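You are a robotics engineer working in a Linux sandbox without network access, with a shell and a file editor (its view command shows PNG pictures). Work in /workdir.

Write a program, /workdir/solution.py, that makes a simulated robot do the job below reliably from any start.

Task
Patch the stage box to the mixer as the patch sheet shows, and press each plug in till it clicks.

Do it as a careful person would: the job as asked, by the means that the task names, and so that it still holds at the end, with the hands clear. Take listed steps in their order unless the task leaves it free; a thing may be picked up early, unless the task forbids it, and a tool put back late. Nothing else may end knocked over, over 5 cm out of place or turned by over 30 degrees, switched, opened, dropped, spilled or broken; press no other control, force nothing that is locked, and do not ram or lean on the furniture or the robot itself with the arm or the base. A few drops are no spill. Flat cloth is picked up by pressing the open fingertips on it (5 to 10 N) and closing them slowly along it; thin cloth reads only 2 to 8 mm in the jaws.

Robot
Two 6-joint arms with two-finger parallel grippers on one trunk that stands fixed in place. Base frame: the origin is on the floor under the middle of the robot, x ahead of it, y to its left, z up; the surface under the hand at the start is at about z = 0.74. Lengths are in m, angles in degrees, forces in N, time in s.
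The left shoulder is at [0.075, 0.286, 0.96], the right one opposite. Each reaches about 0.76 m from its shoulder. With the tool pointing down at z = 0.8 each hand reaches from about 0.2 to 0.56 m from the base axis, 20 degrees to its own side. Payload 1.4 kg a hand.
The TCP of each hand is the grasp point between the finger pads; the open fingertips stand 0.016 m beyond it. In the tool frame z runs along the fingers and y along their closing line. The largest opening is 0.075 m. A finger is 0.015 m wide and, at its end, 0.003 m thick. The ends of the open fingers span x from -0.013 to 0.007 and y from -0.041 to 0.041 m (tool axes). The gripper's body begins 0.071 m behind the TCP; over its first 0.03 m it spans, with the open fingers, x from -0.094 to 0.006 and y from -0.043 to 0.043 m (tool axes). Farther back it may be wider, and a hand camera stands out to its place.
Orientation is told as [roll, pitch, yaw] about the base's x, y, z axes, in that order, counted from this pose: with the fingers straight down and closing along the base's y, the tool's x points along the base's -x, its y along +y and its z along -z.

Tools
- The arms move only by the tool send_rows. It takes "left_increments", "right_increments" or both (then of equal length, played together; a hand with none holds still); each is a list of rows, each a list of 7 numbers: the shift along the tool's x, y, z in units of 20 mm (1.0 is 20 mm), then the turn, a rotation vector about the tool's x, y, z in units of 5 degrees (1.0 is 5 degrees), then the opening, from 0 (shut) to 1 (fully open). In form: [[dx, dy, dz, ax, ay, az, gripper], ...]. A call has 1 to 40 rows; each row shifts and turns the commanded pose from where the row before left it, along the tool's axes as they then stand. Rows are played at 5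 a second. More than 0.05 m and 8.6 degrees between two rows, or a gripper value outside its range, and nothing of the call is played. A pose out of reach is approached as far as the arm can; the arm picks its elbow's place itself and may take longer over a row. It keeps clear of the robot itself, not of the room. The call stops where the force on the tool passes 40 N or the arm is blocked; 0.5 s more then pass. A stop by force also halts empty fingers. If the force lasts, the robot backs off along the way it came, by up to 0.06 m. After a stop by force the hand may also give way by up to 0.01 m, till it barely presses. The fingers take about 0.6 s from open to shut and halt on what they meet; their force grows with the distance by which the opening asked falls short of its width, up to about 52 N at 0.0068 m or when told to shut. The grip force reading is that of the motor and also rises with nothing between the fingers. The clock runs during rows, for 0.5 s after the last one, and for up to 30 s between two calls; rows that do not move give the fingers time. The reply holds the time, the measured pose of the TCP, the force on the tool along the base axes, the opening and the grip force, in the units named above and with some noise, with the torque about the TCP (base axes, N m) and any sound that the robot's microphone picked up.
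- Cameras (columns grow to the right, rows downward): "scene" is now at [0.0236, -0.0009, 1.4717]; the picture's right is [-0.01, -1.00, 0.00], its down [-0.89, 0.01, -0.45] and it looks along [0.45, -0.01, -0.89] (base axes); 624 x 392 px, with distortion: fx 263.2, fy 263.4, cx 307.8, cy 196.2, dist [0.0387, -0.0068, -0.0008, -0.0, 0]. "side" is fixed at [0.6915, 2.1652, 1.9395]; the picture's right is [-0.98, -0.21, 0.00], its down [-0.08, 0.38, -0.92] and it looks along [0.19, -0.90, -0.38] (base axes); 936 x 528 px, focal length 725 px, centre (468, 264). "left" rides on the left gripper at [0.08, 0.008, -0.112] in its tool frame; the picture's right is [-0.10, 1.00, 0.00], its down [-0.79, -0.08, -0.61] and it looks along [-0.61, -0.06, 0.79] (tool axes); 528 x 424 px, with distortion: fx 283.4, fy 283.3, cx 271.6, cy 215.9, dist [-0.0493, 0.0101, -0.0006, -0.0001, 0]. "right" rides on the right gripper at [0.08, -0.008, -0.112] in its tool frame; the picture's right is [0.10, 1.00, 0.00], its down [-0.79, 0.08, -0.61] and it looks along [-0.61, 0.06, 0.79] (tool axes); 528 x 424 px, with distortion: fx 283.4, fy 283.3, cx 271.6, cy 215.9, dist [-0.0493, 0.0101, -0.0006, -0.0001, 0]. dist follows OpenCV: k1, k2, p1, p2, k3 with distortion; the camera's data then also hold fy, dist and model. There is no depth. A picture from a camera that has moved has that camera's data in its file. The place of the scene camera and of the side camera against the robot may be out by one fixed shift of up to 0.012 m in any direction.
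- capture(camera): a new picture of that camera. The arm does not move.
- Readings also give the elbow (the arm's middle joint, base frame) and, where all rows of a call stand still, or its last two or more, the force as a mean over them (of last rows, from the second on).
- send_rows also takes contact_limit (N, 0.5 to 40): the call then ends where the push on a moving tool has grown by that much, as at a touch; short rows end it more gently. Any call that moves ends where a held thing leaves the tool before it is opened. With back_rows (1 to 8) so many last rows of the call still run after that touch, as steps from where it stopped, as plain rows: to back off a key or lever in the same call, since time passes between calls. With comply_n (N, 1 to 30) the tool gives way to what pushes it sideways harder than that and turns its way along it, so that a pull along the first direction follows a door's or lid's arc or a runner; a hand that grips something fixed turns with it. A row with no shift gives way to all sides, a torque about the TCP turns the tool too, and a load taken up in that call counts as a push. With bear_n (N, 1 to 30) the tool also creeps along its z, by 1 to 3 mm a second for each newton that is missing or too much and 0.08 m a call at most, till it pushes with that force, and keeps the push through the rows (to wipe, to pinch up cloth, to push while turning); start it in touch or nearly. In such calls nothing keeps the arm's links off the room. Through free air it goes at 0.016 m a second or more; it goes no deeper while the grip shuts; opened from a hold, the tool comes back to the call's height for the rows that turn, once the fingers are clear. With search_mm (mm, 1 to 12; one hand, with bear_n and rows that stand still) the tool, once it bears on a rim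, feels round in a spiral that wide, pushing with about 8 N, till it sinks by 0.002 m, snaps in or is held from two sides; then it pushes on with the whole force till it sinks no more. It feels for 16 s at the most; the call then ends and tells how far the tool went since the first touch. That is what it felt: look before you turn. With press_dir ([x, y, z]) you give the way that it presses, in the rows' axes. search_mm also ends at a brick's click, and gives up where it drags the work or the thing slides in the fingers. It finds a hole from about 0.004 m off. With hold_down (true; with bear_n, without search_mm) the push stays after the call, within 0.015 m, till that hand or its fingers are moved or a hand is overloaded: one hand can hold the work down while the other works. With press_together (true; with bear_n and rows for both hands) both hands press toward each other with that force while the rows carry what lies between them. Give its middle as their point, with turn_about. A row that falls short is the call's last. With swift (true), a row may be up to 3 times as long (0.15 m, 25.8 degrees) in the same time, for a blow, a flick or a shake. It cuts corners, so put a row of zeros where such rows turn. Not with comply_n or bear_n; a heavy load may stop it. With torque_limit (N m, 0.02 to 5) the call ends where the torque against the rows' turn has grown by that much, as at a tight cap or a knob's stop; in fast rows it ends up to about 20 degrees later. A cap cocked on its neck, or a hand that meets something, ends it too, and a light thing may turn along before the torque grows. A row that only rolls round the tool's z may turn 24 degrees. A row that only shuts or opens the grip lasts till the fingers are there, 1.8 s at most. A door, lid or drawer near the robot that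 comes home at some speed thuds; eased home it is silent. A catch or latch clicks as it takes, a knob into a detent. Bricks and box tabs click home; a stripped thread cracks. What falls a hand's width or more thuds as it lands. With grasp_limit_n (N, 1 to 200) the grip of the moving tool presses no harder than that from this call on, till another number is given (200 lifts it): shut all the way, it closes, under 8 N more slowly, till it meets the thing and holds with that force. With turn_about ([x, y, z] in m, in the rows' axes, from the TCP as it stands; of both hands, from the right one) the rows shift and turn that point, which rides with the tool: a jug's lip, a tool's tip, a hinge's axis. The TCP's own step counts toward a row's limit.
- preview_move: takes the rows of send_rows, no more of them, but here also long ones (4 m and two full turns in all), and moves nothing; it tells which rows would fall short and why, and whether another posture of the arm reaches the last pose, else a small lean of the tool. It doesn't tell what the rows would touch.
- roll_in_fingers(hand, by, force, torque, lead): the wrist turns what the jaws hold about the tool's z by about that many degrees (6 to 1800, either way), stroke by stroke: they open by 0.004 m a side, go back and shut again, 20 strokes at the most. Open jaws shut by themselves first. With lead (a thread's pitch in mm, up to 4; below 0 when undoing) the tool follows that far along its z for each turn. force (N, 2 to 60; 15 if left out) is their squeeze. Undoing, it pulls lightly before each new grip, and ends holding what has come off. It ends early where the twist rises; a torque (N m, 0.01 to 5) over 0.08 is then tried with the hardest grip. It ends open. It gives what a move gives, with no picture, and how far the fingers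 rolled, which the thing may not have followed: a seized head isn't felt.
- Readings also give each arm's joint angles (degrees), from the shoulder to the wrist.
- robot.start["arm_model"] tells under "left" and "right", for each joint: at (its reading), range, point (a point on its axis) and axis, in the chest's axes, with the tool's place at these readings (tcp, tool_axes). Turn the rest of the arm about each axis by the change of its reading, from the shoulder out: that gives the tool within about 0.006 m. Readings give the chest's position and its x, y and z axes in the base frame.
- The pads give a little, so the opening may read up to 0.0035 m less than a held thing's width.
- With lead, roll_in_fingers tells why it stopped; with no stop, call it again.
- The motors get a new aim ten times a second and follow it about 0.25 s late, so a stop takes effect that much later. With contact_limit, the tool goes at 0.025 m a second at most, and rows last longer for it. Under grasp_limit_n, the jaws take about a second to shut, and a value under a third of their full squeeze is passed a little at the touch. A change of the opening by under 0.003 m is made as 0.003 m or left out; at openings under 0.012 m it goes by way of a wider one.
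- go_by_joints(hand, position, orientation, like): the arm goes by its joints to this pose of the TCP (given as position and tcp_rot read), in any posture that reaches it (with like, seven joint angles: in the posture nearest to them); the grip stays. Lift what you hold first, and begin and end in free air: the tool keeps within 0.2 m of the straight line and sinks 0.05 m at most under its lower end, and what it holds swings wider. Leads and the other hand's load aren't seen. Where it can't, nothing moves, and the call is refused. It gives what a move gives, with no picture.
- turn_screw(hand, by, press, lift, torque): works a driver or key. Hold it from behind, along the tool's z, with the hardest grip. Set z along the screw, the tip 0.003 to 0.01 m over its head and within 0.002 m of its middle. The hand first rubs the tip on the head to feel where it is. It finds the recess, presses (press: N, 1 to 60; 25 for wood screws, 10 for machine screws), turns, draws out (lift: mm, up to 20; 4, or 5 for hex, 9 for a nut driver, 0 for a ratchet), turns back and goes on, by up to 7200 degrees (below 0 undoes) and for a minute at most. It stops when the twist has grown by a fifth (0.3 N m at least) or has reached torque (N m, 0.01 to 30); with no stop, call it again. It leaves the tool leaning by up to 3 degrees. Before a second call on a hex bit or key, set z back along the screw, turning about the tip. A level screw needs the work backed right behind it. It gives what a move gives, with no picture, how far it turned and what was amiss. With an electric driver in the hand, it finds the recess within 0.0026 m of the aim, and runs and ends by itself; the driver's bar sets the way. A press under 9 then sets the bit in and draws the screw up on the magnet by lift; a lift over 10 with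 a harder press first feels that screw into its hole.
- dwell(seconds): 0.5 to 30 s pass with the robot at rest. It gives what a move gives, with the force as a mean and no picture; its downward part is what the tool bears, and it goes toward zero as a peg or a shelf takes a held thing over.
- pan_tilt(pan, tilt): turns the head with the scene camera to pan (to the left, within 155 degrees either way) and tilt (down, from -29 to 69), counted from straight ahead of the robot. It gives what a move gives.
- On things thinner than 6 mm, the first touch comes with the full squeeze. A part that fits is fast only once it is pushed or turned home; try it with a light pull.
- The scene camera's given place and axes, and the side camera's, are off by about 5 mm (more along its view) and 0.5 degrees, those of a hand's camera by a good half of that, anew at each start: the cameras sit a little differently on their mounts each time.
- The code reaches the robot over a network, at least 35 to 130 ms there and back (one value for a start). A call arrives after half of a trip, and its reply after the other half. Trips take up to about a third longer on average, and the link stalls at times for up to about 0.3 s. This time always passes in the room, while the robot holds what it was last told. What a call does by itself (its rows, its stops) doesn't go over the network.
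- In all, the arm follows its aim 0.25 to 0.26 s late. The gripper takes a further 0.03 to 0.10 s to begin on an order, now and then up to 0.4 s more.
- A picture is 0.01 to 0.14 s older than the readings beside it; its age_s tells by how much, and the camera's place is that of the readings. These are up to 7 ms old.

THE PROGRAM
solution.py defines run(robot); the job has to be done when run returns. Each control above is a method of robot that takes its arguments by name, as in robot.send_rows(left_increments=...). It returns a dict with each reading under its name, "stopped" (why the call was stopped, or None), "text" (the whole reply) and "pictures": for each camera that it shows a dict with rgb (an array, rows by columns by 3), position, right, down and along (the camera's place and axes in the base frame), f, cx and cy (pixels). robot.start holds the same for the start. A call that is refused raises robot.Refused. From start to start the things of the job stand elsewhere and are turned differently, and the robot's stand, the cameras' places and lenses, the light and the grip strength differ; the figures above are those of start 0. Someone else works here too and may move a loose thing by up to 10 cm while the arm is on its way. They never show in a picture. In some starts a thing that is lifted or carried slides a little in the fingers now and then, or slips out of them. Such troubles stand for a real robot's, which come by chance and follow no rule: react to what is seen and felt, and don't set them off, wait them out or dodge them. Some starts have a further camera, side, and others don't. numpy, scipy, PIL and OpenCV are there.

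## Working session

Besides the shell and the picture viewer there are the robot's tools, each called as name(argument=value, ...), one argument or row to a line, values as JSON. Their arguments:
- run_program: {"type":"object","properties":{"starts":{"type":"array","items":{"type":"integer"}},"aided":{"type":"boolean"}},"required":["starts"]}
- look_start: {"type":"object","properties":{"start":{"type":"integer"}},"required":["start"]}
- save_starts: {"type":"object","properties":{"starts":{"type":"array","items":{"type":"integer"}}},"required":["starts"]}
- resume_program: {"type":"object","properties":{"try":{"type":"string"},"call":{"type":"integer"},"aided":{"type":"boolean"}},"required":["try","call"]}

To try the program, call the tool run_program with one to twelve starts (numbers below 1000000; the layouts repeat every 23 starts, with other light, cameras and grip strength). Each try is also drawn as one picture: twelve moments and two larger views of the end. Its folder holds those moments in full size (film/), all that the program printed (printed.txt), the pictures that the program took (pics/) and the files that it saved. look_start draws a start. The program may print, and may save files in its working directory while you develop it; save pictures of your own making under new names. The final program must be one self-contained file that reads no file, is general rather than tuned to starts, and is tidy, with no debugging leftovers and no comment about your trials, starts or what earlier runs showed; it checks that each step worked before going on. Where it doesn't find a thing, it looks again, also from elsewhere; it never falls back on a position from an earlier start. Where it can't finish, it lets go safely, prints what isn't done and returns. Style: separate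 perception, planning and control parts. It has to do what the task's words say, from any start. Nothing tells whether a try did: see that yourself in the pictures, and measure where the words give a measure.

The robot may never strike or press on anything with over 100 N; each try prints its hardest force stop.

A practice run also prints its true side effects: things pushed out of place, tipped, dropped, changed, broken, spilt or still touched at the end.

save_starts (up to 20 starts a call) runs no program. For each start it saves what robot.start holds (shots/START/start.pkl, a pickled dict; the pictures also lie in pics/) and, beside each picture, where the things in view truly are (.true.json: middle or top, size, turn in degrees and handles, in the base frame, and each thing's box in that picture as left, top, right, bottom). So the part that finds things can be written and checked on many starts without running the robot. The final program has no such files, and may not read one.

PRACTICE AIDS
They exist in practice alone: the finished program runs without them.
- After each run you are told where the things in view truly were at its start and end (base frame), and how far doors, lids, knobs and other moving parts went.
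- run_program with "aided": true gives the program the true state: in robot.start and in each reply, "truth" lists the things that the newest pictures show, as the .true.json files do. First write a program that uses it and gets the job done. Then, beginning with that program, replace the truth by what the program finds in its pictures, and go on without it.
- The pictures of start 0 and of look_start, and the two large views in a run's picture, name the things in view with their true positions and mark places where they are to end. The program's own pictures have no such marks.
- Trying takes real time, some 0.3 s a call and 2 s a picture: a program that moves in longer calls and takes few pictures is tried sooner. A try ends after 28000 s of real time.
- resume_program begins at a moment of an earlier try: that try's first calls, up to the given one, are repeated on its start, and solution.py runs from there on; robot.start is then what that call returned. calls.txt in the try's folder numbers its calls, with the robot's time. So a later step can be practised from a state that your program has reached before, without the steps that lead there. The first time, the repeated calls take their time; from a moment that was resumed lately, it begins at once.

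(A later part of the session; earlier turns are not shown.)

```bash
cd /workdir && cat src/65_grasps.py
```

```text
# ======================================================================================================================
# Planning: grasps, hand-overs and insertions
# ======================================================================================================================
# A grasp is the tool's pose in the plug's frame. A plug goes in from a grasp of its rear with the camera facing the
# stripe. Two hands fit on one plug only if one has its rear and the other its front, so they take turns at the ends.

FRONT, REAR = 7 * MM, 35 * MM
PICK_SHAPES = [(FRONT, (90, 102, 114, 125, 135), (38, 29, 24)), (REAR, (60, 72, 85, 100), (38, 29, 24))]
CRAMPED_PICK_SHAPES = [(-1 * MM, (75, 90, 105), (29, 24)), (21 * MM, (75, 95), (29, 24)), (42 * MM, (25, 45, 70, 90), (29, 24)),
                       (TAIL + 8 * MM, (30, 50, 70, 90, 110), (26, 15, 11)), (TAIL + 20 * MM, (45, 70, 90, 110), (30, 20))]
MOVING_ASIDE = 6
TAKING_OPENING, LEAVING_OPENING, BACK_OFF = 44 * MM, 32 * MM, 50 * MM


def grasp_pose(along, lean, bearing, depth=10 * MM):
    """The fingers cross the plug's axis `along` it and reach `depth` past it. They lean from the way the nose points
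    by `lean` (below 0: with the camera toward the cord) and come from `bearing` round the axis, counted from the stripe."""
    rotation = turn((bearing + np.pi * (lean < 0)) * Z) @ turn((np.pi - lean) * Y)
    crossing = np.array([1.5 * MM, 0, FINGERTIP - (depth - 5.5 * MM * abs(np.cos(lean))) / abs(np.sin(lean))])
    return frame(rotation, along * Z - rotation @ crossing)


def holds_rear(grasp):
    return apply(grasp, 8 * MM * Z)[2] > (FRONT + REAR) / 2


def holds_cord(grasp):
    return apply(grasp, 8 * MM * Z)[2] > TAIL


def stands_in(pose, socket):
    """Whether a plug at a pose stands in a socket, home or not."""
    return separation(pose, socket)[0] < 0.02 and pose[2, 2] > np.cos(15 * DEG)


REAR_BEARINGS = np.array([0, 15, -15, 30, -30, 45, -45, 75, -75, 110, -110, 145, -145, 180]) * DEG
REAR_GRASPS = np.array([grasp_pose(REAR, lean * DEG, bearing) for lean in (32, 45) for bearing in REAR_BEARINGS]
                       + [grasp_pose(REAR + 3 * MM, 19 * DEG, bearing) for bearing in REAR_BEARINGS[:7]])
FRONT_GRASPS = np.array([grasp_pose(FRONT, lean * DEG, bearing * DEG) for lean in (-100, -120, -140)
                         for bearing in range(0, 360, 30)])


def meeting_poses(count=14000):
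    """Poses of a plug in the air between the hands."""
    random = np.random.default_rng(0)
    return frame(Rotation.random(count, random).as_matrix(), random.uniform((0.3, -0.26, 0.92), (0.48, 0.26, 1.05), (count, 3)))


def posture_cost(hand, tools):
    """How awkward tool poses are: near a joint limit, near the trunk or low; infinite out of reach."""
    margin = solve_joints(hand, tools)[1]
    camera, wrist = apply(tools, CAMERA_MOUNT[hand][:3, 3]), apply(tools, -TCP_FROM_WRIST)
    lowest = np.minimum(camera[..., 2], wrist[..., 2] - 0.04)
    cost = (0.5 * ramp(margin, 35 * DEG, 8 * DEG) + ramp(np.minimum(camera[..., 0], wrist[..., 0]), 0.2, 0.15)
            + 0.5 * ramp(lowest, 0.93, 0.85))
    return np.where(margin > 8 * DEG, cost, np.inf)


def gap_to_neighbours(spines, neighbours):
    """The least distance of each set of points from any of the neighbouring points."""
    return np.linalg.norm(spines[:, :, None] - neighbours, axis=-1).min((1, 2), initial=1.0)


def drape_cost(hangs, grasp):
    """How far a cord that hangs these ways, in the plug's frame, comes to lie over the gripper, where it may hook on.
    From a grasp of the rear it is to fall straight out of the slot between the fingers."""
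    fingers = grasp[:3, 2]
    if not holds_rear(grasp):
        return 0.5 * ramp(hangs @ fingers, 0, -0.7)
    return 1.2 * ramp(hangs @ unit(unit(Z - fingers[2] * fingers) + 0.85 * fingers), 0.9, 0.3)


def grasps_gap(giver, held, grasps):
    """The least distance between the two grippers while each of the grasps takes over from the one held."""
    taker, gaps = OTHER[giver], []
    for back, away, openings in ((0.025, 0, (HELD_OPENING, TAKING_OPENING)), (0, 0, (HELD_OPENING, TAKING_OPENING)),
                                 (0, 0, (HELD_OPENING, HELD_OPENING)), (0, 0, (LEAVING_OPENING, HELD_OPENING)),
                                 (0, 0.025, (LEAVING_OPENING, HELD_OPENING))):
        relative = shift(z=away) @ inverse(held) @ grasps @ shift(z=-back)
        for hand, pose, opening, others in ((giver, relative, *openings), (taker, inverse(relative), *openings[::-1])):
            gaps.append(gripper_gap(hand, opening, apply(pose, gripper_points(OTHER[hand], round(others / MM)))).min(1))
    return np.min(gaps, 0)


def pairing_costs(giver, held, grasps):
    """How ill each of the grasps suits the one held: the grippers must not touch, and the taker has to see the plug.
    Fingers that come from right behind it may shut on its cord."""
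    gaps, costs = grasps_gap(giver, held, grasps), np.full(len(grasps), np.inf)
    eyes = apply(grasps @ shift(z=-0.03), CAMERA_MOUNT[OTHER[giver]][:3, 3])
    for k in np.flatnonzero(gaps > 3 * MM):
        near_side = PLUG_SPINE + PLUG_RADIUS * unit(eyes[k] * (1, 1, 0))
        hidden = gripper_hides(giver, HELD_OPENING, apply(inverse(held), eyes[k]), apply(inverse(held), near_side), MM)
        costs[k] = ramp(gaps[k], 10 * MM, 3 * MM) + 2 * ramp(hidden.mean(), 0.45, 0.7)
    return costs + 0.7 * (grasps[:, 2, 2] < -np.cos(25 * DEG))


class GraspPlanner:
    """Finds the cheapest way, through hand-overs, from a grasp of a plug to its socket."""

    MEETINGS = meeting_poses()
    known_costs, known_pairings = {}, {}

    def __init__(self, room, socket, leash, setbacks, failed_meetings):
        """After setbacks the choices get a random part, so that what has failed is not simply tried again."""
        self.room, self.socket, self.leash, self.failed_meetings = room, socket, leash, failed_meetings
        self.random, self.doubt = np.random.default_rng(setbacks), min(0.5 * setbacks, 2.5)
        self.place_costs, self.hangs = self.place_cost(self.MEETINGS), self.hang(self.MEETINGS)
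        self.values = {}

    def whim(self):
        return self.random.uniform(0, self.doubt)

    def hang(self, poses):
        """The way that the cord takes once it has left the plug, in the plug's frame."""
        to_leash = (self.leash.point - apply(poses, TAIL * Z)) / CORD_LENGTH
        ways = unit(2 * to_leash * np.linalg.norm(to_leash, axis=-1, keepdims=True) - Z)
        return (ways[:, None] @ poses[:, :3, :3])[:, 0]

    def leash_cost(self, poses):
        to_leash = self.leash.point - apply(poses, TAIL * Z)
        lead = np.linalg.norm(to_leash, axis=-1) + 0.03 * (1 - (unit(to_leash) * poses[..., :3, 2]).sum(-1))
        return ramp(self.leash.length - lead, 0.08, 0.01) + ramp(self.leash.length - lead, 0, -0.015) + 0.3 * (1 - poses[..., 0, 2])

    def place_cost(self, poses):
        """How ill a plug's poses suit a hand-over; a cord that doubles back along the plug gets between the fingers."""
        costs = self.leash_cost(poses) + 0.15 * separation(poses, self.socket)[1] + ramp(self.hang(poses)[:, 2], -0.35, -0.75)
        for failed in self.failed_meetings:
            distance, angle = separation(failed, poses)
            costs += np.exp(-(distance / 0.15) ** 2 - (angle / (40 * DEG)) ** 2)
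        return costs

    def insertion_cost(self, hand, grasp):
        """Infinite where the plug cannot be put in, and seen going in, from this grasp."""
        camera = apply(grasp, CAMERA_MOUNT[hand][:3, 3])
        bearing = np.arctan2(-camera[1], -camera[0])
        if abs(bearing) > 58 * DEG or not 0.035 < camera[2] < 0.145 or not holds_rear(grasp):
            return np.inf
        joints, margins = solve_joints(hand, np.array([shift(z=-3 * MM), shift(z=0.045)]) @ self.socket @ grasp)
        if margins.min() < 4 * DEG:
            return np.inf
        gap = self.room.gap(Posture(hand, joints, LEAVING_OPENING)).min()
        if gap < 2 * MM:
            return np.inf
        to_body = self.room.pushing_aim(hand, self.socket @ grasp, inverse(grasp)[:3, 3], -28 * Z)[1]
        to_leash = unit((apply(inverse(self.socket), self.leash.point)) * (1, 1, 0))
        to_cords = self.room.gap_to_cords(apply(self.socket, np.outer((1, 0.8, 0.6), camera)))
        return (ramp(margins.min(), 25 * DEG, 4 * DEG) + ramp(gap, 12 * MM, 2 * MM) + 0.6 * ramp(abs(bearing), 0, 50 * DEG)
                + 2 * ramp(to_body, 0.015, 0) + 1.5 * ramp(to_cords[0], 0.07, 0.025) + ramp(to_cords.min(), 0.04, 0.01)
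                + 1.5 * ramp(camera[2], 0.125, 0.06) * np.clip((0.12 - to_cords.min()) / 0.05, 0, 1)
                + ramp(unit(camera * (1, 1, 0)) @ to_leash, 0, 0.9))

    def meeting_costs(self, hand, grasp, remember):
        key = hand, grasp.tobytes()
        costs = self.known_costs.get(key)
        if costs is None:
            costs = posture_cost(hand, self.MEETINGS @ grasp).astype(np.float32)
        if remember:
            self.known_costs[key] = costs
        return costs + drape_cost(self.hangs, grasp)

    def hand_overs(self, giver, held, depth, remember=False):
        """The grasps that can take over from the one held, each with the cost from here to the socket, best first."""
        taker, grasps = OTHER[giver], FRONT_GRASPS if holds_rear(held) else REAR_GRASPS
        onward = np.array([self.value(taker, grasp, depth - 1, True) for grasp in grasps])
        if not np.isfinite(onward).any():
            return []
        key = giver, held.tobytes()
        pairings = self.known_pairings[key] if key in self.known_pairings else pairing_costs(giver, held, grasps)
        if remember:
            self.known_pairings[key] = pairings
        giving = self.meeting_costs(giver, held, remember) + self.place_costs
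        options = [(1 + rest + (giving + self.meeting_costs(taker, grasp, True)).min(), grasp)
                   for grasp, rest in zip(grasps, pairings + onward) if rest < np.inf]
        return sorted((option for option in options if option[0] < np.inf), key=lambda option: option[0])

    def value(self, hand, grasp, depth=3, remember=False):
        """The cost from a grasp to the socket, with at most so many hand-overs."""
        key = hand, grasp.tobytes(), depth
        if key not in self.values:
            cost = self.insertion_cost(hand, grasp) if depth < 2 else self.value(hand, grasp, depth - 2, remember)
            if depth > 0 and cost > 2.5 + 1.5 * (depth > 1) and holds_rear(grasp) == (depth % 2 == 0):
                cost = min([cost] + [option[0] for option in self.hand_overs(hand, grasp, depth, remember)[:1]])
            self.values[key] = cost
        return self.values[key]

    def cost_to_go(self, hand, grasp):
        return self.value(hand, grasp, 2 if holds_rear(grasp) else 3)

    def meeting(self, giver, held, grasp, near=None):
        """The best pose of the plug for a hand-over (rather near the given one), and its cost."""
        taker = OTHER[giver]

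        def costs_of(poses):
            costs = posture_cost(giver, poses @ held) + posture_cost(taker, poses @ grasp) + self.place_cost(poses)
            costs += 0.3 * (posture_cost(giver, poses @ held @ shift(z=-BACK_OFF)) + posture_cost(taker, poses @ grasp @ shift(z=-BACK_OFF)))
            costs += drape_cost(self.hang(poses), held) + drape_cost(self.hang(poses), grasp)
            if near is not None:
                distance, angle = separation(near, poses)
                costs += 3 * distance + 0.3 * angle
            return costs

        def checked(poses, count):
            costs = costs_of(poses)
            order = [k for k in np.argsort(costs)[:count] if costs[k] < np.inf]
            poses, costs = poses[order], costs[order]
            for back in (0, BACK_OFF) if order else ():
                giving, taking = (Posture(hand, solve_joints(hand, poses @ tool @ shift(z=-back))[0], TAKING_OPENING)
                                  for hand, tool in ((giver, held), (taker, grasp)))
                links = np.linalg.norm(giving.balls[:, :, None] - taking.balls[:, None], axis=-1).min((1, 2)) - 0.085
                gap = np.min([links, self.room.gap(giving), self.room.gap(taking), giving.gap_to_points(taking.balls, taking.radii),
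                              taking.gap_to_points(giving.balls, giving.radii)], 0)
                costs = costs + np.where(gap > 0.012, 0.5 * ramp(gap, 0.04, 0.012), np.inf)
                costs += 3 * (self.room.depth_in_cords(giving) + self.room.depth_in_cords(taking))
            order = np.argsort(costs)
            return poses[order], costs[order]

        poses, costs = checked(self.MEETINGS if near is None else np.concatenate([near[None], self.MEETINGS]), 60)
        for size in (1.0, 0.6, 0.3):
            if len(poses):
                seeds = np.repeat(poses[:6], 150, 0)
                steps = self.random.normal(0, size, (len(seeds), 6)) * ([0.025] * 3 + [0.2] * 3)
                steps[::150] = 0
                poses, costs = checked(seeds @ step_pose(steps), 50)
        return (poses[0], costs[0]) if len(poses) else (None, np.inf)

    def next_hand_over(self, giver, held, near=None):
        """The other hand's grasp and the plug's pose for the next hand-over."""
        best, least = None, np.inf
        options = self.hand_overs(giver, held, 2 if holds_rear(held) else 3)
        giving = self.meeting_costs(giver, held, False) + self.place_costs
        for number, (cost, grasp) in enumerate(options[:12]):
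            if number >= 4 and best is not None:
                break
            pose, meeting_cost = self.meeting(giver, held, grasp, near)
            cost += self.whim() + meeting_cost - (giving + self.meeting_costs(OTHER[giver], grasp, True)).min()
            if cost < least:
                best, least = (grasp, pose), cost
        if best is None:
            raise Trouble("no way to pass the plug to the other hand")
        return best

    def upright_place(self, hand, held, now):
        """Joint angles at which the plug is turned as for its socket while its cord can still swing clear under it."""
        poses = frame(self.socket[:3, :3], self.MEETINGS[:1500, :3, 3] - 0.04 * Z)
        joints, margins = solve_joints(hand, poses @ held)
        costs = (self.leash_cost(poses) + 2 * separation(now, poses)[0] + 0.5 * ramp(margins, 20 * DEG, 5 * DEG)
                 + 3 * np.linalg.norm((poses[:, :3, 3] + 0.05 * X - self.leash.point)[:, :2], axis=1))
        order = np.argsort(np.where(margins > 4 * DEG, costs, np.inf))[:300]
        posture = Posture(hand, joints[order], HELD_OPENING, held)
        gap = np.minimum(self.room.gap(posture), posture.gap_to_arm(Posture(OTHER[hand], PARKING[OTHER[hand]], FULL_OPENING)))
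        return joints[order[np.argmin(costs[order] + 5 * ramp(gap, 0.035, 0.015) + 20 * self.room.depth_in_cords(posture))]]

    def landing_place(self, side, neighbours):
        """A pose for the lead's other end, to one side of the panels: in the open, and where its cord will not drag it."""
        spots = apply(self.room.calibration.panel("stage box"), box_corners(
            np.arange(-0.2, 0, 0.02), side * np.arange(0.2, 0.4, 0.015), [PLUG_RADIUS - PANEL_HEIGHT]))
        ways = (self.socket[:3, 3] - spots)[:, :2]
        poses = lying_poses(spots, np.arctan2(ways[:, 1], ways[:, 0]))
        spines = apply(poses, PLUG_SPINE)
        costs = (ramp(np.linalg.norm(ways, axis=1), 0.26, 0.36) + ramp(self.room.gap_to_panels(spines).min(1), 0.1, 0.05)
                 + ramp(spots[:, 0], 0.45, 0.55) + 3 * ramp(gap_to_neighbours(spines, neighbours), 0.08, 0.04))
        return poses[costs.argmin()]

    def hoist(self, hand, held, now, landing):
        """Joint angles at which the whole lead hangs over a landing place, and those at which its lower end lies there."""
        places = apply(landing, np.outer((-0.06, TAIL + 0.03), Z)) + np.outer((CORD_LENGTH + 0.1, CORD_LENGTH - 0.1), Z)
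        poses = np.array([frame(self.MEETINGS[:3000, :3, :3], place) @ shift(z=-TAIL - 0.04) for place in places])
        hangs, joints = -poses[0, :, 2, :3], solve_joints(hand, poses @ held)[0]
        costs = (posture_cost(hand, poses @ held).sum(0) + ramp(hangs @ held[:3, 2], 0.1, -0.4) + ramp(hangs[:, 2], 0.5, -0.2)
                 + 0.4 * separation(now, poses[0])[1])
        for k in np.argsort(costs)[:100]:
            if costs[k] < np.inf and self.room.gap(Posture(hand, joints[:, k], HELD_OPENING, held)).min() > 0.025:
                return joints[:, k]
        return []

    def picks(self, pose, neighbours, failed):
        """Ways to pick up a plug at a pose, as (cost, hand, grasp, opening), best first. `neighbours` are points in
        other plugs that lie about, and `failed` are grasps that did not work. Where the plug lies cramped it may be
        taken anywhere, even by its cord, to be moved aside first."""
        if stands_in(pose, self.socket):
            return sorted(((self.insertion_cost(hand, grasp) + self.whim(), hand, grasp, LEAVING_OPENING) for hand in HANDS
                           for grasp in REAR_GRASPS if self.insertion_cost(hand, grasp) < np.inf), key=lambda option: option[0])
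        ranked = []
        for shapes in (PICK_SHAPES, CRAMPED_PICK_SHAPES):
            if ranked and ranked[0][0] < 5.5:
                break
            options = sorted((option for shape in shapes for option in self.picks_of_shape(pose, neighbours, *shape)),
                             key=lambda option: option[0])
            for cost, hand, grasp, opening in options:
                if cost < (ranked[0][0] - 1 if ranked else np.inf):
                    cost += sum(2.5 * np.exp(-(np.linalg.norm(grasp[:3, 3] - other[:3, 3]) / 0.01) ** 2) for other in failed)
                    cost += MOVING_ASIDE + 1 if holds_cord(grasp) else min(self.cost_to_go(hand, grasp), MOVING_ASIDE)
                    ranked = sorted(ranked + [(cost, hand, grasp, opening)], key=lambda option: option[0])
        return ranked

    def picks_of_shape(self, pose, neighbours, along, leans, openings):
        up, lying, crossing = np.arctan2(-pose[2, 1], -pose[2, 0]), abs(pose[2, 2]) < 0.3, apply(pose, along * Z)
        room_below = crossing[2] - self.room.ground(crossing) - 1.0 * MM
        leans, tilts = (a.ravel() * DEG for a in np.meshgrid(np.outer(leans, (1, -1)), (0, 13, -13, 25, -25) if lying
                                                              else (0, 30, -30, 60, -60, 90, -90)))
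        grasps = np.array([grasp_pose(along, lean, up + tilt, np.clip(room_below - 0.012 * abs(np.sin(tilt)), 5 * MM, 0.01))
                           for lean, tilt in zip(leans, tilts)])
        tools = np.stack([pose @ grasps, pose @ grasps @ shift(z=-0.022), pose @ grasps @ shift(z=-BACK_OFF),
                          shift(z=0.06) @ pose @ grasps])
        for hand in HANDS:
            joints, margins = solve_joints(hand, tools)
            usable = np.flatnonzero(margins.min(0) > 4 * DEG)
            if len(usable):
                crowding = np.array([self.crowding(Posture(hand, joints[:3, usable].reshape(-1, 6), opening * MM), neighbours)
                                     .reshape(3, -1).max(0) + 0.4 * rank ** 2 for rank, opening in enumerate(openings)])
                costs = (crowding.min(0) + ramp(margins[:, usable].min(0), 15 * DEG, 4 * DEG)
                         + np.abs(tilts[usable]) * (3 if lying else 0.5) + 1.5 * ramp(np.abs(leans[usable]), 110 * DEG, 160 * DEG))
                for k, cost, rank in zip(usable, costs, crowding.argmin(0)):
                    yield cost + self.whim(), hand, grasps[k], openings[rank] * MM

    def crowding(self, posture, neighbours):
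        """The cost of how near an arm, down at the table, comes to other things."""
        gap = np.minimum(self.room.gap(posture), self.room.height(posture, tips=False))
        to_plugs = posture.gap_to_points(neighbours, PLUG_RADIUS) if len(neighbours) else 1
        cost = ramp(gap, 0.01, 1 * MM) + ramp(gap, 0, -2 * MM) + np.minimum(1.5 * ramp(to_plugs, 5 * MM, 1 * MM), 14)
        return np.where(gap > -7 * MM, cost, np.inf)

    def way_aside(self, pose, neighbours):
        """A level shift that takes a plug to a nearby open place on the table."""
        ways = (np.arange(0.04, 0.3, 0.02)[:, None, None] * ring(np.arange(24) * 15 * DEG)).reshape(-1, 3)
        spines = apply(pose, PLUG_SPINE) * (1, 1, 0) + (self.room.calibration.table() + PLUG_RADIUS) * Z + ways[:, None]
        costs = (4 * np.linalg.norm(ways, axis=1) + 3 * ramp(self.room.gap_to_panels(spines).min(1), 0.07, 0.03)
                 + ramp(self.leash.length - np.linalg.norm(spines[:, -1] - self.leash.point, axis=1), 0.07, 0.02)
                 + 5 * ramp(np.abs(apply(inverse(self.room.calibration.panel("mixer")), spines)[..., 0] + 0.04).max(1), 0.09, 0.13)
                 + 2 * ramp(gap_to_neighbours(spines, neighbours), 0.06, 0.03))
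        return ways[costs.argmin()]

    def resting_place(self, hand, held, now, neighbours):
        """A pose beside the mixer at which the plug can be let go, lying or with its nose on the table."""
        count, table = 3000, self.room.calibration.table()
        slopes = self.random.uniform(0, 75 * DEG, count)
        spots = self.random.uniform((-0.1, 0.21, 0), (0.05, 0.33, 0), (count, 3))
        spots[::2, 1] *= -1
        spots = apply(self.room.calibration.panel("mixer"), spots)
        spots[:, 2] = table + 3 * MM + PLUG_RADIUS * np.cos(slopes) + 0.045 * np.sin(slopes)
        poses = (lying_poses(spots, self.random.uniform(-np.pi, np.pi, count), slopes)
                 @ frame(turn_about(Z, self.random.normal(-np.arctan2(held[1, 2], held[0, 2]), 25 * DEG, count))))
        joints, margins = solve_joints(hand, np.stack([poses @ held, poses @ held @ shift(z=-BACK_OFF)]))
        distance, angle = separation(now, poses)
        costs = self.leash_cost(poses) + ramp(margins.min(0), 20 * DEG, 5 * DEG) + slopes + 3 * distance + 0.2 * angle
        costs += ramp(gap_to_neighbours(spots[:, None], neighbours), 0.07, 0.04)
        for k in [k for k in np.argsort(costs) if margins[:, k].min() > 4 * DEG][:600]:
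            if self.crowding(Posture(hand, joints[:, k], LEAVING_OPENING), neighbours).max() < 1:
                return poses[k]
        raise Trouble("no place to put the plug down")
```

```bash
cd /workdir && cat src/70_control.py; cat t65.py t66.py; ls /tmp/st.pkl
```

```text
# ======================================================================================================================
# Control
# ======================================================================================================================

ROW_UNITS = np.r_[[20 * MM] * 3, [5 * DEG] * 3]
JOINT_FRICTION = np.array([0.16, 0.3, 0.14, 0.18, 0.22, 0.16]) * DEG
PLUG_WIDTHS = (15 * MM, 22 * MM)


class Arms:
    """Moves the arms and takes their pictures. Joints and poses are the true ones, as far as the calibration knows.

    The robot takes steps from its last commanded pose, so that pose (the aim) is kept track of. Each joint's aim leads
    its goal by what friction will hold it back. A lag is the shift and the turn by which a tool was last held off its way.
    """

    def __init__(self, robot, calibration):
        self.robot, self.calibration, self.reading = robot, calibration, robot.start
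        self.aims = {hand: self._read_pose(hand) for hand in HANDS}
        self.leads = {hand: np.zeros(6) for hand in HANDS}
        self.grips = {hand: FULL_OPENING for hand in HANDS}
        self.lags = {hand: np.zeros((2, 3)) for hand in HANDS}
        self.clicked = self.popped = False

    def _read_pose(self, hand):
        return frame(tool_rotation(*self.reading[f"{hand}_tcp_rot"]), self.reading[f"{hand}_position"])

    def _read_joints(self, hand):
        return solve_joints(hand, self._read_pose(hand))[0]

    def joints(self, hand):
        return self.calibration.true_joints(hand, self._read_joints(hand))

    def tool(self, hand):
        return forward(hand, self.joints(hand))

    def opening(self, hand):
        return max(self.reading[f"{hand}_gripper_width"], 0.0)

    def force(self, hand):
        return np.array(self.reading[f"{hand}_contact_force"])

    def holds_plug(self, hand):
        return self.grips[hand] == 0 and PLUG_WIDTHS[0] < self.opening(hand) < PLUG_WIDTHS[1]

    def heard(self, *sounds):
        lines = [line for line in self.reading["text"].splitlines() if line.startswith("heard")]
        return any(sound in line for line in lines for sound in sounds)

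    def picture(self, hand):
        picture = Picture(self.robot.capture(camera=hand)["pictures"][hand])
        picture.hand, picture.read = hand, solve_joints(hand, picture.pose @ inverse(CAMERA_MOUNT[hand]))[0]
        return self.place(picture)

    def place(self, picture):
        """Sets the camera and the grippers of the newest picture where the calibration puts them."""
        hand, other = picture.hand, OTHER[picture.hand]
        picture.tool = forward(hand, self.calibration.true_joints(hand, picture.read))
        picture.pose = picture.tool @ self.calibration.mount(hand)
        picture.grippers = [(hand, picture.tool, self.opening(hand)), (other, self.tool(other), self.opening(other))]
        return picture

    def _send(self, hand, aims, **options):
        """Leads the aim through some poses and rests on the last. Returns whether the call ran to its end."""
        poses = [self.aims[hand]]
        for aim in aims:
            distance, angle = separation(poses[-1], aim)
            poses += list(straight_path(poses[-1], aim, 1 + int(max(distance / 0.048, angle / (8.3 * DEG)))))
        steps = step_between(np.array(poses), np.array(poses[1:] + poses[-1:]))
        rows = [[*map(float, step / ROW_UNITS), self.grips[hand] / FULL_OPENING] for step in steps]
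        try:
            self.reading = self.robot.send_rows(**{f"{hand}_increments": rows}, **options)
        except self.robot.Refused as refusal:
            raise Trouble(f"the {hand} arm refused a move: {refusal}") from refusal
        self.aims[hand], self.popped = poses[-1], self.popped or self.heard("pop")
        self.clicked = self.heard("snap", "click") or self.clicked and not self.heard("pop")
        if self.reading["stopped"]:
            self._take_up_aim(hand)
        return not self.reading["stopped"]

    def _take_up_aim(self, hand):
        self.aims[hand] = forward(hand, self._read_joints(hand) + self.leads[hand])

    def grip(self, hand, opening):
        """Sets the fingers; 0 shuts them with their full force."""
        if opening != self.grips[hand]:
            self.grips[hand] = opening
            self._send(hand, [self.aims[hand]] * 2)

    def relax(self, hand):
        """Makes the pose at which the arm stands its aim, so that it no longer pulls or pushes."""
        with suppress(self.robot.Refused):
            self.reading = self.robot.go_by_joints(hand=hand, position=self.reading[f"{hand}_position"],
                                                   orientation=self.reading[f"{hand}_tcp_rot"],
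                                                   like=self.reading[f"{hand}_joint angles"])
        self._take_up_aim(hand)

    def follow(self, hand, path, pace=1.0, stride=30, leeway=15 * MM, **options):
        """Goes along closely spaced joint angles, checking after each stride of rows while a plug is held or they run low.
        Returns whether the arm got to their end; where it is held back by more than the leeway, it gives way."""
        read = np.vstack([self._read_joints(hand), self.calibration.read_joints(hand, path)])
        distance, angle = separation(*(forward(hand, part) for part in (read[:-1], read[1:])))
        progress = np.r_[0, np.cumsum(np.maximum(distance / 0.032, angle / (6 * DEG)))] / pace
        marks = np.linspace(0, progress[-1], int(progress[-1]) + 2)
        read = np.stack([np.interp(marks, progress, column) for column in read.T], 1)
        made_up = np.zeros((2, 3))
        while len(read) > 1:
            wary = (stride == 1 or any(map(self.holds_plug, HANDS))) | (forward(hand, read[1:])[:, 2, 3] < self.calibration.table() + 0.2)
            rows = min(np.searchsorted(np.cumsum(wary), stride) + 1, 30)
            part, read, aims = read[:rows + 1], read[rows:], [self.aims[hand]]
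            for before, joints in zip(part, part[1:]):
                self.leads[hand] = np.clip(self.leads[hand] + 3 * (joints - before), -JOINT_FRICTION, JOINT_FRICTION)
                aims.append(forward(hand, joints + self.leads[hand]))
            if not self._send(hand, aims[1:], **options):
                return False
            goal = forward(hand, part[-1])
            miss = step_between(goal, self._read_pose(hand))
            self.lags[hand] = made_up + miss.reshape(2, 3) @ goal[:3, :3].T
            if np.linalg.norm(self.lags[hand][0]) > leeway:
                self._send(hand, aims[-2:-5:-1])
                self.relax(hand)
                return False
            self.aims[hand] = aims[-1] @ step_pose(0.35 * miss)
            made_up += 0.35 * (self.lags[hand] - made_up)
        return True

    def travel(self, hand, corners, stride):
        """Goes through joint angles; with a plug in the hand slowly, as its cord may catch. Returns whether it got there."""
        corners = [self.joints(hand), *corners]
        path = np.vstack([joint_line(a, b, DEG) for a, b in zip(corners, corners[1:])])
        return self.follow(hand, path, 0.7 if self.holds_plug(hand) else 1, stride, 18 * MM)

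    def move(self, hand, goal, pace=0.5, **options):
        """Takes the tool straight to a pose, or as far as it reaches. Returns whether it got there."""
        path, margins = solve_joints(hand, straight_path(self.tool(hand), goal, 20))
        reached = np.cumprod(margins > min(0, margins[0] - 0.2 * DEG)).astype(bool)
        return reached.any() and self.follow(hand, path[reached], pace, **options) and reached.all()

    def settle(self, hand, goal, tolerance, point=np.zeros(3), way=Z, tries=5):
        """Goes to a pose and corrects till a point of the tool is that near its place across the given way."""
        for _ in range(tries):
            if not self.move(hand, goal):
                raise Trouble(f"the {hand} hand did not get to its place")
            miss = apply(inverse(goal) @ self.tool(hand), point) - point
            if np.linalg.norm(np.cross(miss, way)) < tolerance and abs(miss @ way) < 2 * tolerance:
                break

    def push(self, hand, aim):
        """Leads the aim to joint angles, as read, that the arm is not expected to get to."""
        self.leads[hand] = np.zeros(6)
        aims = forward(hand, joint_line(solve_joints(hand, self.aims[hand])[0], aim, 1.5 * DEG))
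        self._send(hand, aims[::-1 - len(aims) // 30][::-1])
"""all striped fits: how well is the stripe borne out"""
from show import *
from multiprocessing import Pool
def one(d):
    L,pic,_=load(d[5:]);out=[]
    last={}
    for f in L['fits']:
        if f[0]=='plug': last[f[1],f[3],f[4]]=f
    for f in last.values():
        if not f[6]: continue
        p=pic(f[1]);p.pose=f[2];pose=f[5]
        rolled,clear=find_stripe(p,pose,f[3])
        e=unit(apply(inverse(pose),p.pose[:3,3])-0.02*Z);bear=np.arctan2(-e[1],-e[0])/DEG
        jump=np.nan if f[7] is None else step_between(f[7],pose)[5]/DEG
        c=p.project(apply(pose,0.022*Z));ax=p.project(apply(pose,0.032*Z))-c
        sc=np.linalg.norm(p.project(apply(pose,0.022*Z)+0.01*p.pose[:3,0])-c)/20
        a=unit(ax)*sc;M=np.array([[a[1],a[0],0],[-a[0],a[1],0]]);M[:,2]=c-M[:,:2]@(32,55)
        crop=cv2.warpAffine(np.ascontiguousarray(p.rgb[...,::-1]),M,(64,110),flags=cv2.INTER_CUBIC|cv2.WARP_INVERSE_MAP)
        out.append(dict(run=d[5:],n=f[1],col=f[3],kind=f[4],clear=clear,bear=bear,jump=jump,crop=crop,off=step_between(pose,rolled)[5]/DEG,dist=np.linalg.norm(p.pose[:3,3]-pose[:3,3])))
    return out
if __name__=='__main__':
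    R=sum(Pool(2).map(one,sorted(glob.glob('runs/03[24]_*'))),[]);pickle.dump(R,open('/tmp/st.pkl','wb'));print(len(R))
import pickle,cv2,numpy as np,sys
R=pickle.load(open('/tmp/st.pkl','rb'))
S=sorted([r for r in R if eval(sys.argv[1],dict(r))],key=lambda r:r['clear']);print(len(S));S=S[:126]
T=[]
for r in S:
    t=np.zeros((146,66,3),np.uint8);t[:110,:64]=r['crop']
    for k,s in enumerate(('%s:%d'%(r['run'][9:],r['n']),'c%.2f'%r['clear'],'b%.0f j%.0f'%(r['bear'],r['jump']))): cv2.putText(t,s,(0,120+11*k),0,0.33,(255,255,255),1)
    T.append(t)
T+=[T[0]*0]*(-len(T)%21)
cv2.imwrite('v/a.png',np.vstack([np.hstack(T[i:i+21]) for i in range(0,len(T),21)]))
/tmp/st.pkl
```

```bash
cd /workdir && cat dev/hooks.py; cat t60.py; cat tab.sh seq.sh
```

```text
import pickle, time, traceback
np.set_printoptions(precision=1,suppress=True,linewidth=220)
DEV={'n':0,'call':0,'fits':[],'truth':{},'pics':{},'depth':0}
CAP=2300
SC=np.r_[[1000]*3,[1/DEG]*3]
def desc(g):
    z=g[:3,2];b=np.arccos(-z[2])/DEG*(1 if g[2,0]<0 else -1);c=apply(g,CAMERA_MOUNT['left'][:3,3]*[1,0,1])
    return '%s%.0f b%.0f f%.0f'%('R' if holds_rear(g) else 'N',apply(g,8*MM*Z)[2]*1000,b,np.arctan2(z[1],z[0])/DEG)
LOG=[]
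def say(*a):
    if not LOG: LOG.append(open('log.txt','w'))
    LOG[0].write(' '*DEV['depth']+' '.join(str(x) for x in a)+'\n');LOG[0].flush()
import builtins
def print(*a):
    say('!!',*a)
    if ' plug: ' not in str(a[0]) or 'Traceback' in str(a[0]): builtins.print(*a)
class TimeUp(BaseException): pass
class Spy:
    def __init__(s,r): s.r=r;s.start=r.start;s.Refused=r.Refused
    def capture(s,camera):
        r=s.r.capture(camera=camera);DEV['n']+=1;DEV['call']+=1
        for t in r.get('truth',[]): DEV['truth'][t['name']]=t
        return r
    def send_rows(s,**k):
        if DEV.get('preview') and len(list(k.values())[0])>4:
            t=s.r.preview_move(**{a:b for a,b in k.items() if 'incr' in a})['text'];DEV['call']+=1
            if 'short' in t or DEV['preview']==1: say('PREVIEW',t[:600]);DEV['preview']=2
        r=s.r.send_rows(**k);DEV['call']+=1
        if r['clock']>CAP: raise TimeUp()
        h='left' if 'left_increments' in k else 'right'
        extra=[l for l in r['text'].split('\n') if l.strip() and not l.startswith(('left','right','chest','head','clock','stops so'))]
        F=np.array(r[h+'_contact_force'])
        if extra or r['stopped'] or len(k)>1 or np.linalg.norm(F)>18: say('#%d'%DEV['call'],h,{a:b for a,b in k.items() if 'incr' not in a and a!='press_dir'},'t%.0f'%r['clock'],'F',F,'w',r[h+'_gripper_width'],'STOP' if r['stopped'] else '',r['stopped'] or '',extra)
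        return r
    def go_by_joints(s,**k):
        DEV['call']+=1
        try: r=s.r.go_by_joints(**k)
        except Exception as e: say('RELAX REFUSED',e);raise
        extra=[l for l in r['text'].split('\n') if l.strip() and not l.startswith(('left','right','chest','head','clock'))]
        d=(np.array(r[k['hand']+'_position'])-k['position'])*1000
        if any('heard' in l for l in extra) or r['stopped'] or abs(d).max()>12: say('RELAX',d,r['stopped'],extra)
        return r
    def __getattr__(s,n): return getattr(s.r,n)
def wrap(cls,name,after=None,before=None):
    f=getattr(cls,name)
    def g(self,*a,**k):
        if before: say('>',name,before(self,*a,**k));DEV['depth']+=1
        try: r=f(self,*a,**k)
        finally:
            if before: DEV['depth']-=1
        if after:
            t=after(self,r,*a,**k)
            if t: say(name,t)
        return r
    setattr(cls,name,g)
def _pic(self,p,hand):
    p.n=DEV['n'];DEV['pics'][p.n]=dict(pose=p.pose,grippers=p.grippers,hand=hand,call=DEV['call'],read=p.read,focal=p.focal,centre=p.centre,distortion=p.distortion)
wrap(Arms,'picture',_pic)
_fp=fit_plug
def fit_plug(picture,colour,kind,prior,stiff,*a,**k):
    f=_fp(picture,colour,kind,prior,stiff,*a,**k)
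    if kind and 'least_score' not in k:
        DEV['fits'].append(('plug',picture.n,picture.pose,colour,kind,f.pose,f.with_stripe,prior,stiff))
        say('pic%d %s fit'%(picture.n,picture.hand),colour,kind,'share %.2f n%.0f sc%.1f fr%.2f st%d'%(f.share,f.count,f.score,f.front,f.with_stripe),step_between(prior,f.pose)*SC,'' if f.good() else 'BAD')
    return f
_fps=find_plugs
def find_plugs(picture,colour,*a):
    r=_fps(picture,colour,*a)
    for f in r:
        DEV['fits'].append(('plug',picture.n,picture.pose,colour,f.kind() or 'female',f.pose,f.with_stripe,None,None));say(' found',colour,f.kind(),'fr%.2f s%.2f n%.0f sc%.1f st%d'%(f.front,f.share,f.count,f.score,f.with_stripe),f.pose[:3,3]*1000,f.pose[:3,2])
    return r
def _scan(self,r,p,*a):
    o=[]
    for pl in r:
        t=DEV['truth'].get(str(pl));o.append('%s%s%s%s'%(pl.colour[0],pl.kind[0],(pl.middle()*1000).round().astype(int),'' if not t else 'e%.0f'%(1000*np.linalg.norm(pl.middle()-t['centre']))))
    return 'pic%d '%p.n+' '.join(o)
wrap(Job,'scan',_scan)
_fpa=fit_panel
def fit_panel(picture,name,pose,a,b):
    f=_fpa(picture,name,pose,a,b)
    if b<=2*DEG and a>2.5*MM:
        DEV['fits'].append(('panel',picture.n,picture.pose,name,f.pose));say('pic%d'%picture.n,name,'share %.2f n%.0f/%.0f'%(f.share,f.count,f.expected),step_between(pose,f.pose)*SC)
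    return f
for _n in ('pick','insert','hand_over','locate','put_down','pull_aside','recover','try_socket','tug','free_cord','drive_home','lift_clear'): wrap(Job,_n,before=lambda s,p,*a,**k:'%s call%d t%.0f cpu%.0f'%(p,DEV['call'],s.arms.reading['clock'],time.process_time()))
wrap(Job,'study_grasp',lambda s,r,p,*a,**k:'%s %s w%.1f'%(s.hand,desc(s.held),s.arms.opening(s.hand)*1000))
wrap(Job,'sight_socket',lambda s,r,p,*a,**k:'tip %s tilt %s F %s'%(r[1]*1000,step_between(r[0],p.pose)[3:]/DEG,s.arms.force(s.hand)))
wrap(GraspPlanner,'picks',lambda s,r,*a:['%.1f %s %s o%.0f'%(c,h,desc(g),o*1000) for c,h,g,o in r[:2]] or 'none')
wrap(GraspPlanner,'next_hand_over',lambda s,r,g,held,*a:'%s at %s gap %.0f'%(desc(r[0]),(r[1][:3,3]*1000).round(),grasps_gap(g,held,r[0][None])[0]*1000))
wrap(GraspPlanner,'hoist',lambda s,r,h,held,now,l:'%s land %s'%([(forward(h,q)[:3,3]*1000).round() for q in r],apply(l,22*MM*Z)*1000))
wrap(Arms,'grip',lambda s,r,h,o:'w%.1f'%(s.opening(h)*1000) if o==0 and not s.holds_plug(h) else '')
wrap(Arms,'settle',lambda s,r,h,goal,*a,**k:'%s'%(step_between(goal,s.tool(h))*SC))
wrap(Arms,'follow',lambda s,r,h,path,*a,**k:('lag %s F %s'%(s.lags[h][0]*1000,s.force(h)) if np.linalg.norm(s.lags[h][0])>0.008 else '') if r else 'FAILED lag '+str(s.lags[h].ravel()*SC)+' %s miss %s goal %s q %s now %s'%(h,step_between(forward(h,path[-1]),s.tool(h))*SC,forward(h,path[-1])[:3,3]*1000,s.calibration.read_joints(h,path[-1])/DEG,s._read_joints(h)/DEG))
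wrap(Job,'press',lambda s,r,p,socket,held,d,f:'%dN %s'%(f,step_between(socket,s.arms.tool(s.hand)@inverse(held))*SC))
def dump(job=None):
    pickle.dump({'fits':DEV['fits'],'pics':DEV['pics'],'panels':job and {n:job.calibration.panel(n) for n in job.calibration.place_of},'cal':job and job.calibration.__dict__|{'mount_fits':{}},'plugs':job and {str(p):p.pose for p in job.plugs}},open('log.pkl','wb'))

for _n in ('find_panel_again','survey','calibrate','read_sheet','inspect','withdraw','give_way'): wrap(Job,_n,before=lambda s,*a,**k:'%s call%d t%.0f cpu%.0f'%(a,DEV['call'],s.arms.reading['clock'],time.process_time()))
wrap(Calibration,'add_sight',lambda s,r,hand,read,cam,name,fit,moved:'pic%d %s %s s%.2f %s %s'%(DEV['n'],hand,name,fit.share,fit.pose[:3,3]*1000,'NEW PLACE' if moved else ''))
wrap(Job,'look_into_sockets',lambda s,r,*a:{str(p):round(h*1000,1) for p,h in r.items()} or 'nothing')
_sis=sight_in_socket
def sight_in_socket(*a):
    r=_sis(*a)
    if r: say('   sight',r.offset*1000,np.array(height_in_socket([r]))*1000)
    return r
wrap(Job,'read_sheet',lambda s,r:[(str(p),p.index) for p in s.plugs])
wrap(Job,'__init__',lambda s,r,*a:DEV.update(job=s))
_run=run
def run(robot):
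    try: _run(Spy(robot))
    except TimeUp: print('TIME UP')
    except Exception: print(traceback.format_exc())
    job=DEV['job']
    import resource
    print('SEATED',len(job.room.seated),*['%s%s%d'%(p.colour[0],p.kind[0].upper(),p.setbacks) for p in job.plugs if p.setbacks])
    dump(job)
"""offline dry run of the planner: order, grasps, routes"""
from t18 import *
from multiprocessing import Pool
def one(s):
    TT,cal,room=scene(s);J=Job.__new__(Job);J.calibration,J.room,J.plugs=cal,room,[]
    for col in SH:
        ends=[Plug(col,k,SOCKET_NAMES[PANEL_OF[k]][SH[col][i]]) for i,k in enumerate(KINDS)];ends[0].partner,ends[1].partner=ends[::-1];J.plugs+=ends
        for e in ends:
            if str(e) not in TT or str(e.partner) not in TT: return '%d missing'%s
            c,o=np.array(TT[str(e)]['centre']),np.array(TT[str(e.partner)]['centre']);d=(c-o)*np.sign(c[1]-o[1]);e.pose=lying_poses(c,np.arctan2(-d[0],d[1]))@shift(z=.009)
    txt='%2d x%.2f'%(s,cal.places[0][0]);t0=time.process_time()
    while J.loose_plugs():
        p=min(J.loose_plugs(),key=J.awkwardness);P=J.planner(p);ops=P.picks(p.pose,J.neighbours(p),[]);txt+=' | %s%s'%(p.colour[0],p.kind[0].upper())
        try:
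            cost,h,g,op=ops[0];M=None;n=0;i=lambda v:(v*100).round().astype(int)
            if J.may_be_entwined(p):
                l=P.landing_place(np.sign(J.off_mixer(p)),J.neighbours(p,p.partner));q=P.hoist(h,g,p.pose,l);p.partner.pose=l
                txt+='L%s'%i(apply(inverse(cal.panel('stage box'))@l,.03*Z)[:2])
                if len(q):
                    T=forward(h,q[0])@inverse(g);txt+='t%.1f r%.0f'%(T[2,2],separation(T,p.pose)[1]/DEG)
                    txt+=' v%d'%len(plan_route(room,h,solve_joints(h,shift(z=.06)@p.pose@g)[0],q[0],HELD_OPENING,Posture(OTHER[h],PARKING[OTHER[h]],.03),g,J.leash))
                else: txt+='NONE'
                P=J.planner(p)
            while P.insertion_cost(h,g)>=max(3.5,P.cost_to_go(h,g)+.5):
                g,M=P.next_hand_over(h,g);h=OTHER[h];n+=1
            txt+=' %.1f H%d b%.0f'%(cost,n,np.arccos(-g[2,2])/DEG)
        except (Trouble,IndexError) as e: txt+=' !!'+str(e)[:12]
        room.seated.append(p)
        if p.partner not in room.seated: p.partner.pose=frame(position=J.leash.point-apply(p.partner.pose,TAIL*Z))@p.partner.pose
    return txt+' %.0fs'%(time.process_time()-t0)
if __name__=='__main__':
    for t in Pool(2).map(one,list(map(int,sys.argv[1:]))): print(t)
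#!/bin/bash
# tab.sh RUN: compact story of each start
for d in runs/$1_start*; do r=$(basename $d); echo "${r#*start}: $(./seq.sh $r 90000 | sed -E 's/@[0-9]+\[[^]]*\]//; s/\{p[0-9]+ L[0-9]+ ([^}]*)\}/{\1}/g; s/ P H I t snap ?$//; s/\{[^}]*held up\}/!h/g; s/\{is nowhere[^}]*\}/!n/g; s/\{[^}]*did not get[^}]*\}/!g/g; s/\{[^}]*not where\}/!w/g; s/\{is not in[^}]*\}/!e/g; s/\{[^}]*missed[^}]*\}/!m/g; s/\{does not go in\}/!i/g;s/\{[^}]*no longer[^}]*\}/!l/g;s/\{no hand[^}]*\}/!c/g; s/\{[^}]*\}/!?/g; s/snap/./g; s/ //g; s/^(..)(.+)$/\1:\2/' | cut -c1-${2:-32} | head -${3:-12} | tr '\n' ' ')"; done
#!/bin/bash
# seq.sh RUN_START [maxchars]: one-line story
f=$(ls -d runs/$1*)/log.txt
python3 - "$f" "${2:-1500}" "${3:-0}" <<'PY'
import sys,re
out=[];last=None;pic=0
for n,l in enumerate(open(sys.argv[1]),1):
    m=re.search(r'pic(\d+)',l)
    if m: pic=int(m[1])
    if n<int(sys.argv[3]): continue
    m=re.match(r' *> (pick|hand_over|insert|put_down|pull_aside|wipe|tug|free_cord|try_socket) (\w+) (\w)\w+ plug call\d+ t(\d+)',l)
    if m:
        who=m[2][0]+m[3].upper()
        if who!=last: out.append('\n%s@%s[L%d p%d]'%(who,m[4],n,pic+1));last=who
        out.append({'pick':'P','hand_over':'H','insert':'I','put_down':'DOWN','pull_aside':'ASIDE','wipe':'w','tug':'TUG','free_cord':'FREE','try_socket':'t'}[m[1]])
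    elif l.lstrip().startswith('!!'): out.append('{p%d L%d %s}'%(pic,n,re.sub(r'\w+ (fe)?male plug|the | on its way| it was','',l.split(':',1)[-1]).strip()[:32]))
    elif 'heard' in l: out.append(re.search(r'heard: (\w+)',l)[1])
    elif 'STOP' in l: out.append('STOP')
    elif 'FAILED' in l: out.append('x')
    elif 'NEW PLACE' in l and pic>12: out.append('MOVED')
    elif '> inspect' in l: out.append('\nINSPECT')
print(' '.join(out)[:int(sys.argv[2])])
PY
```

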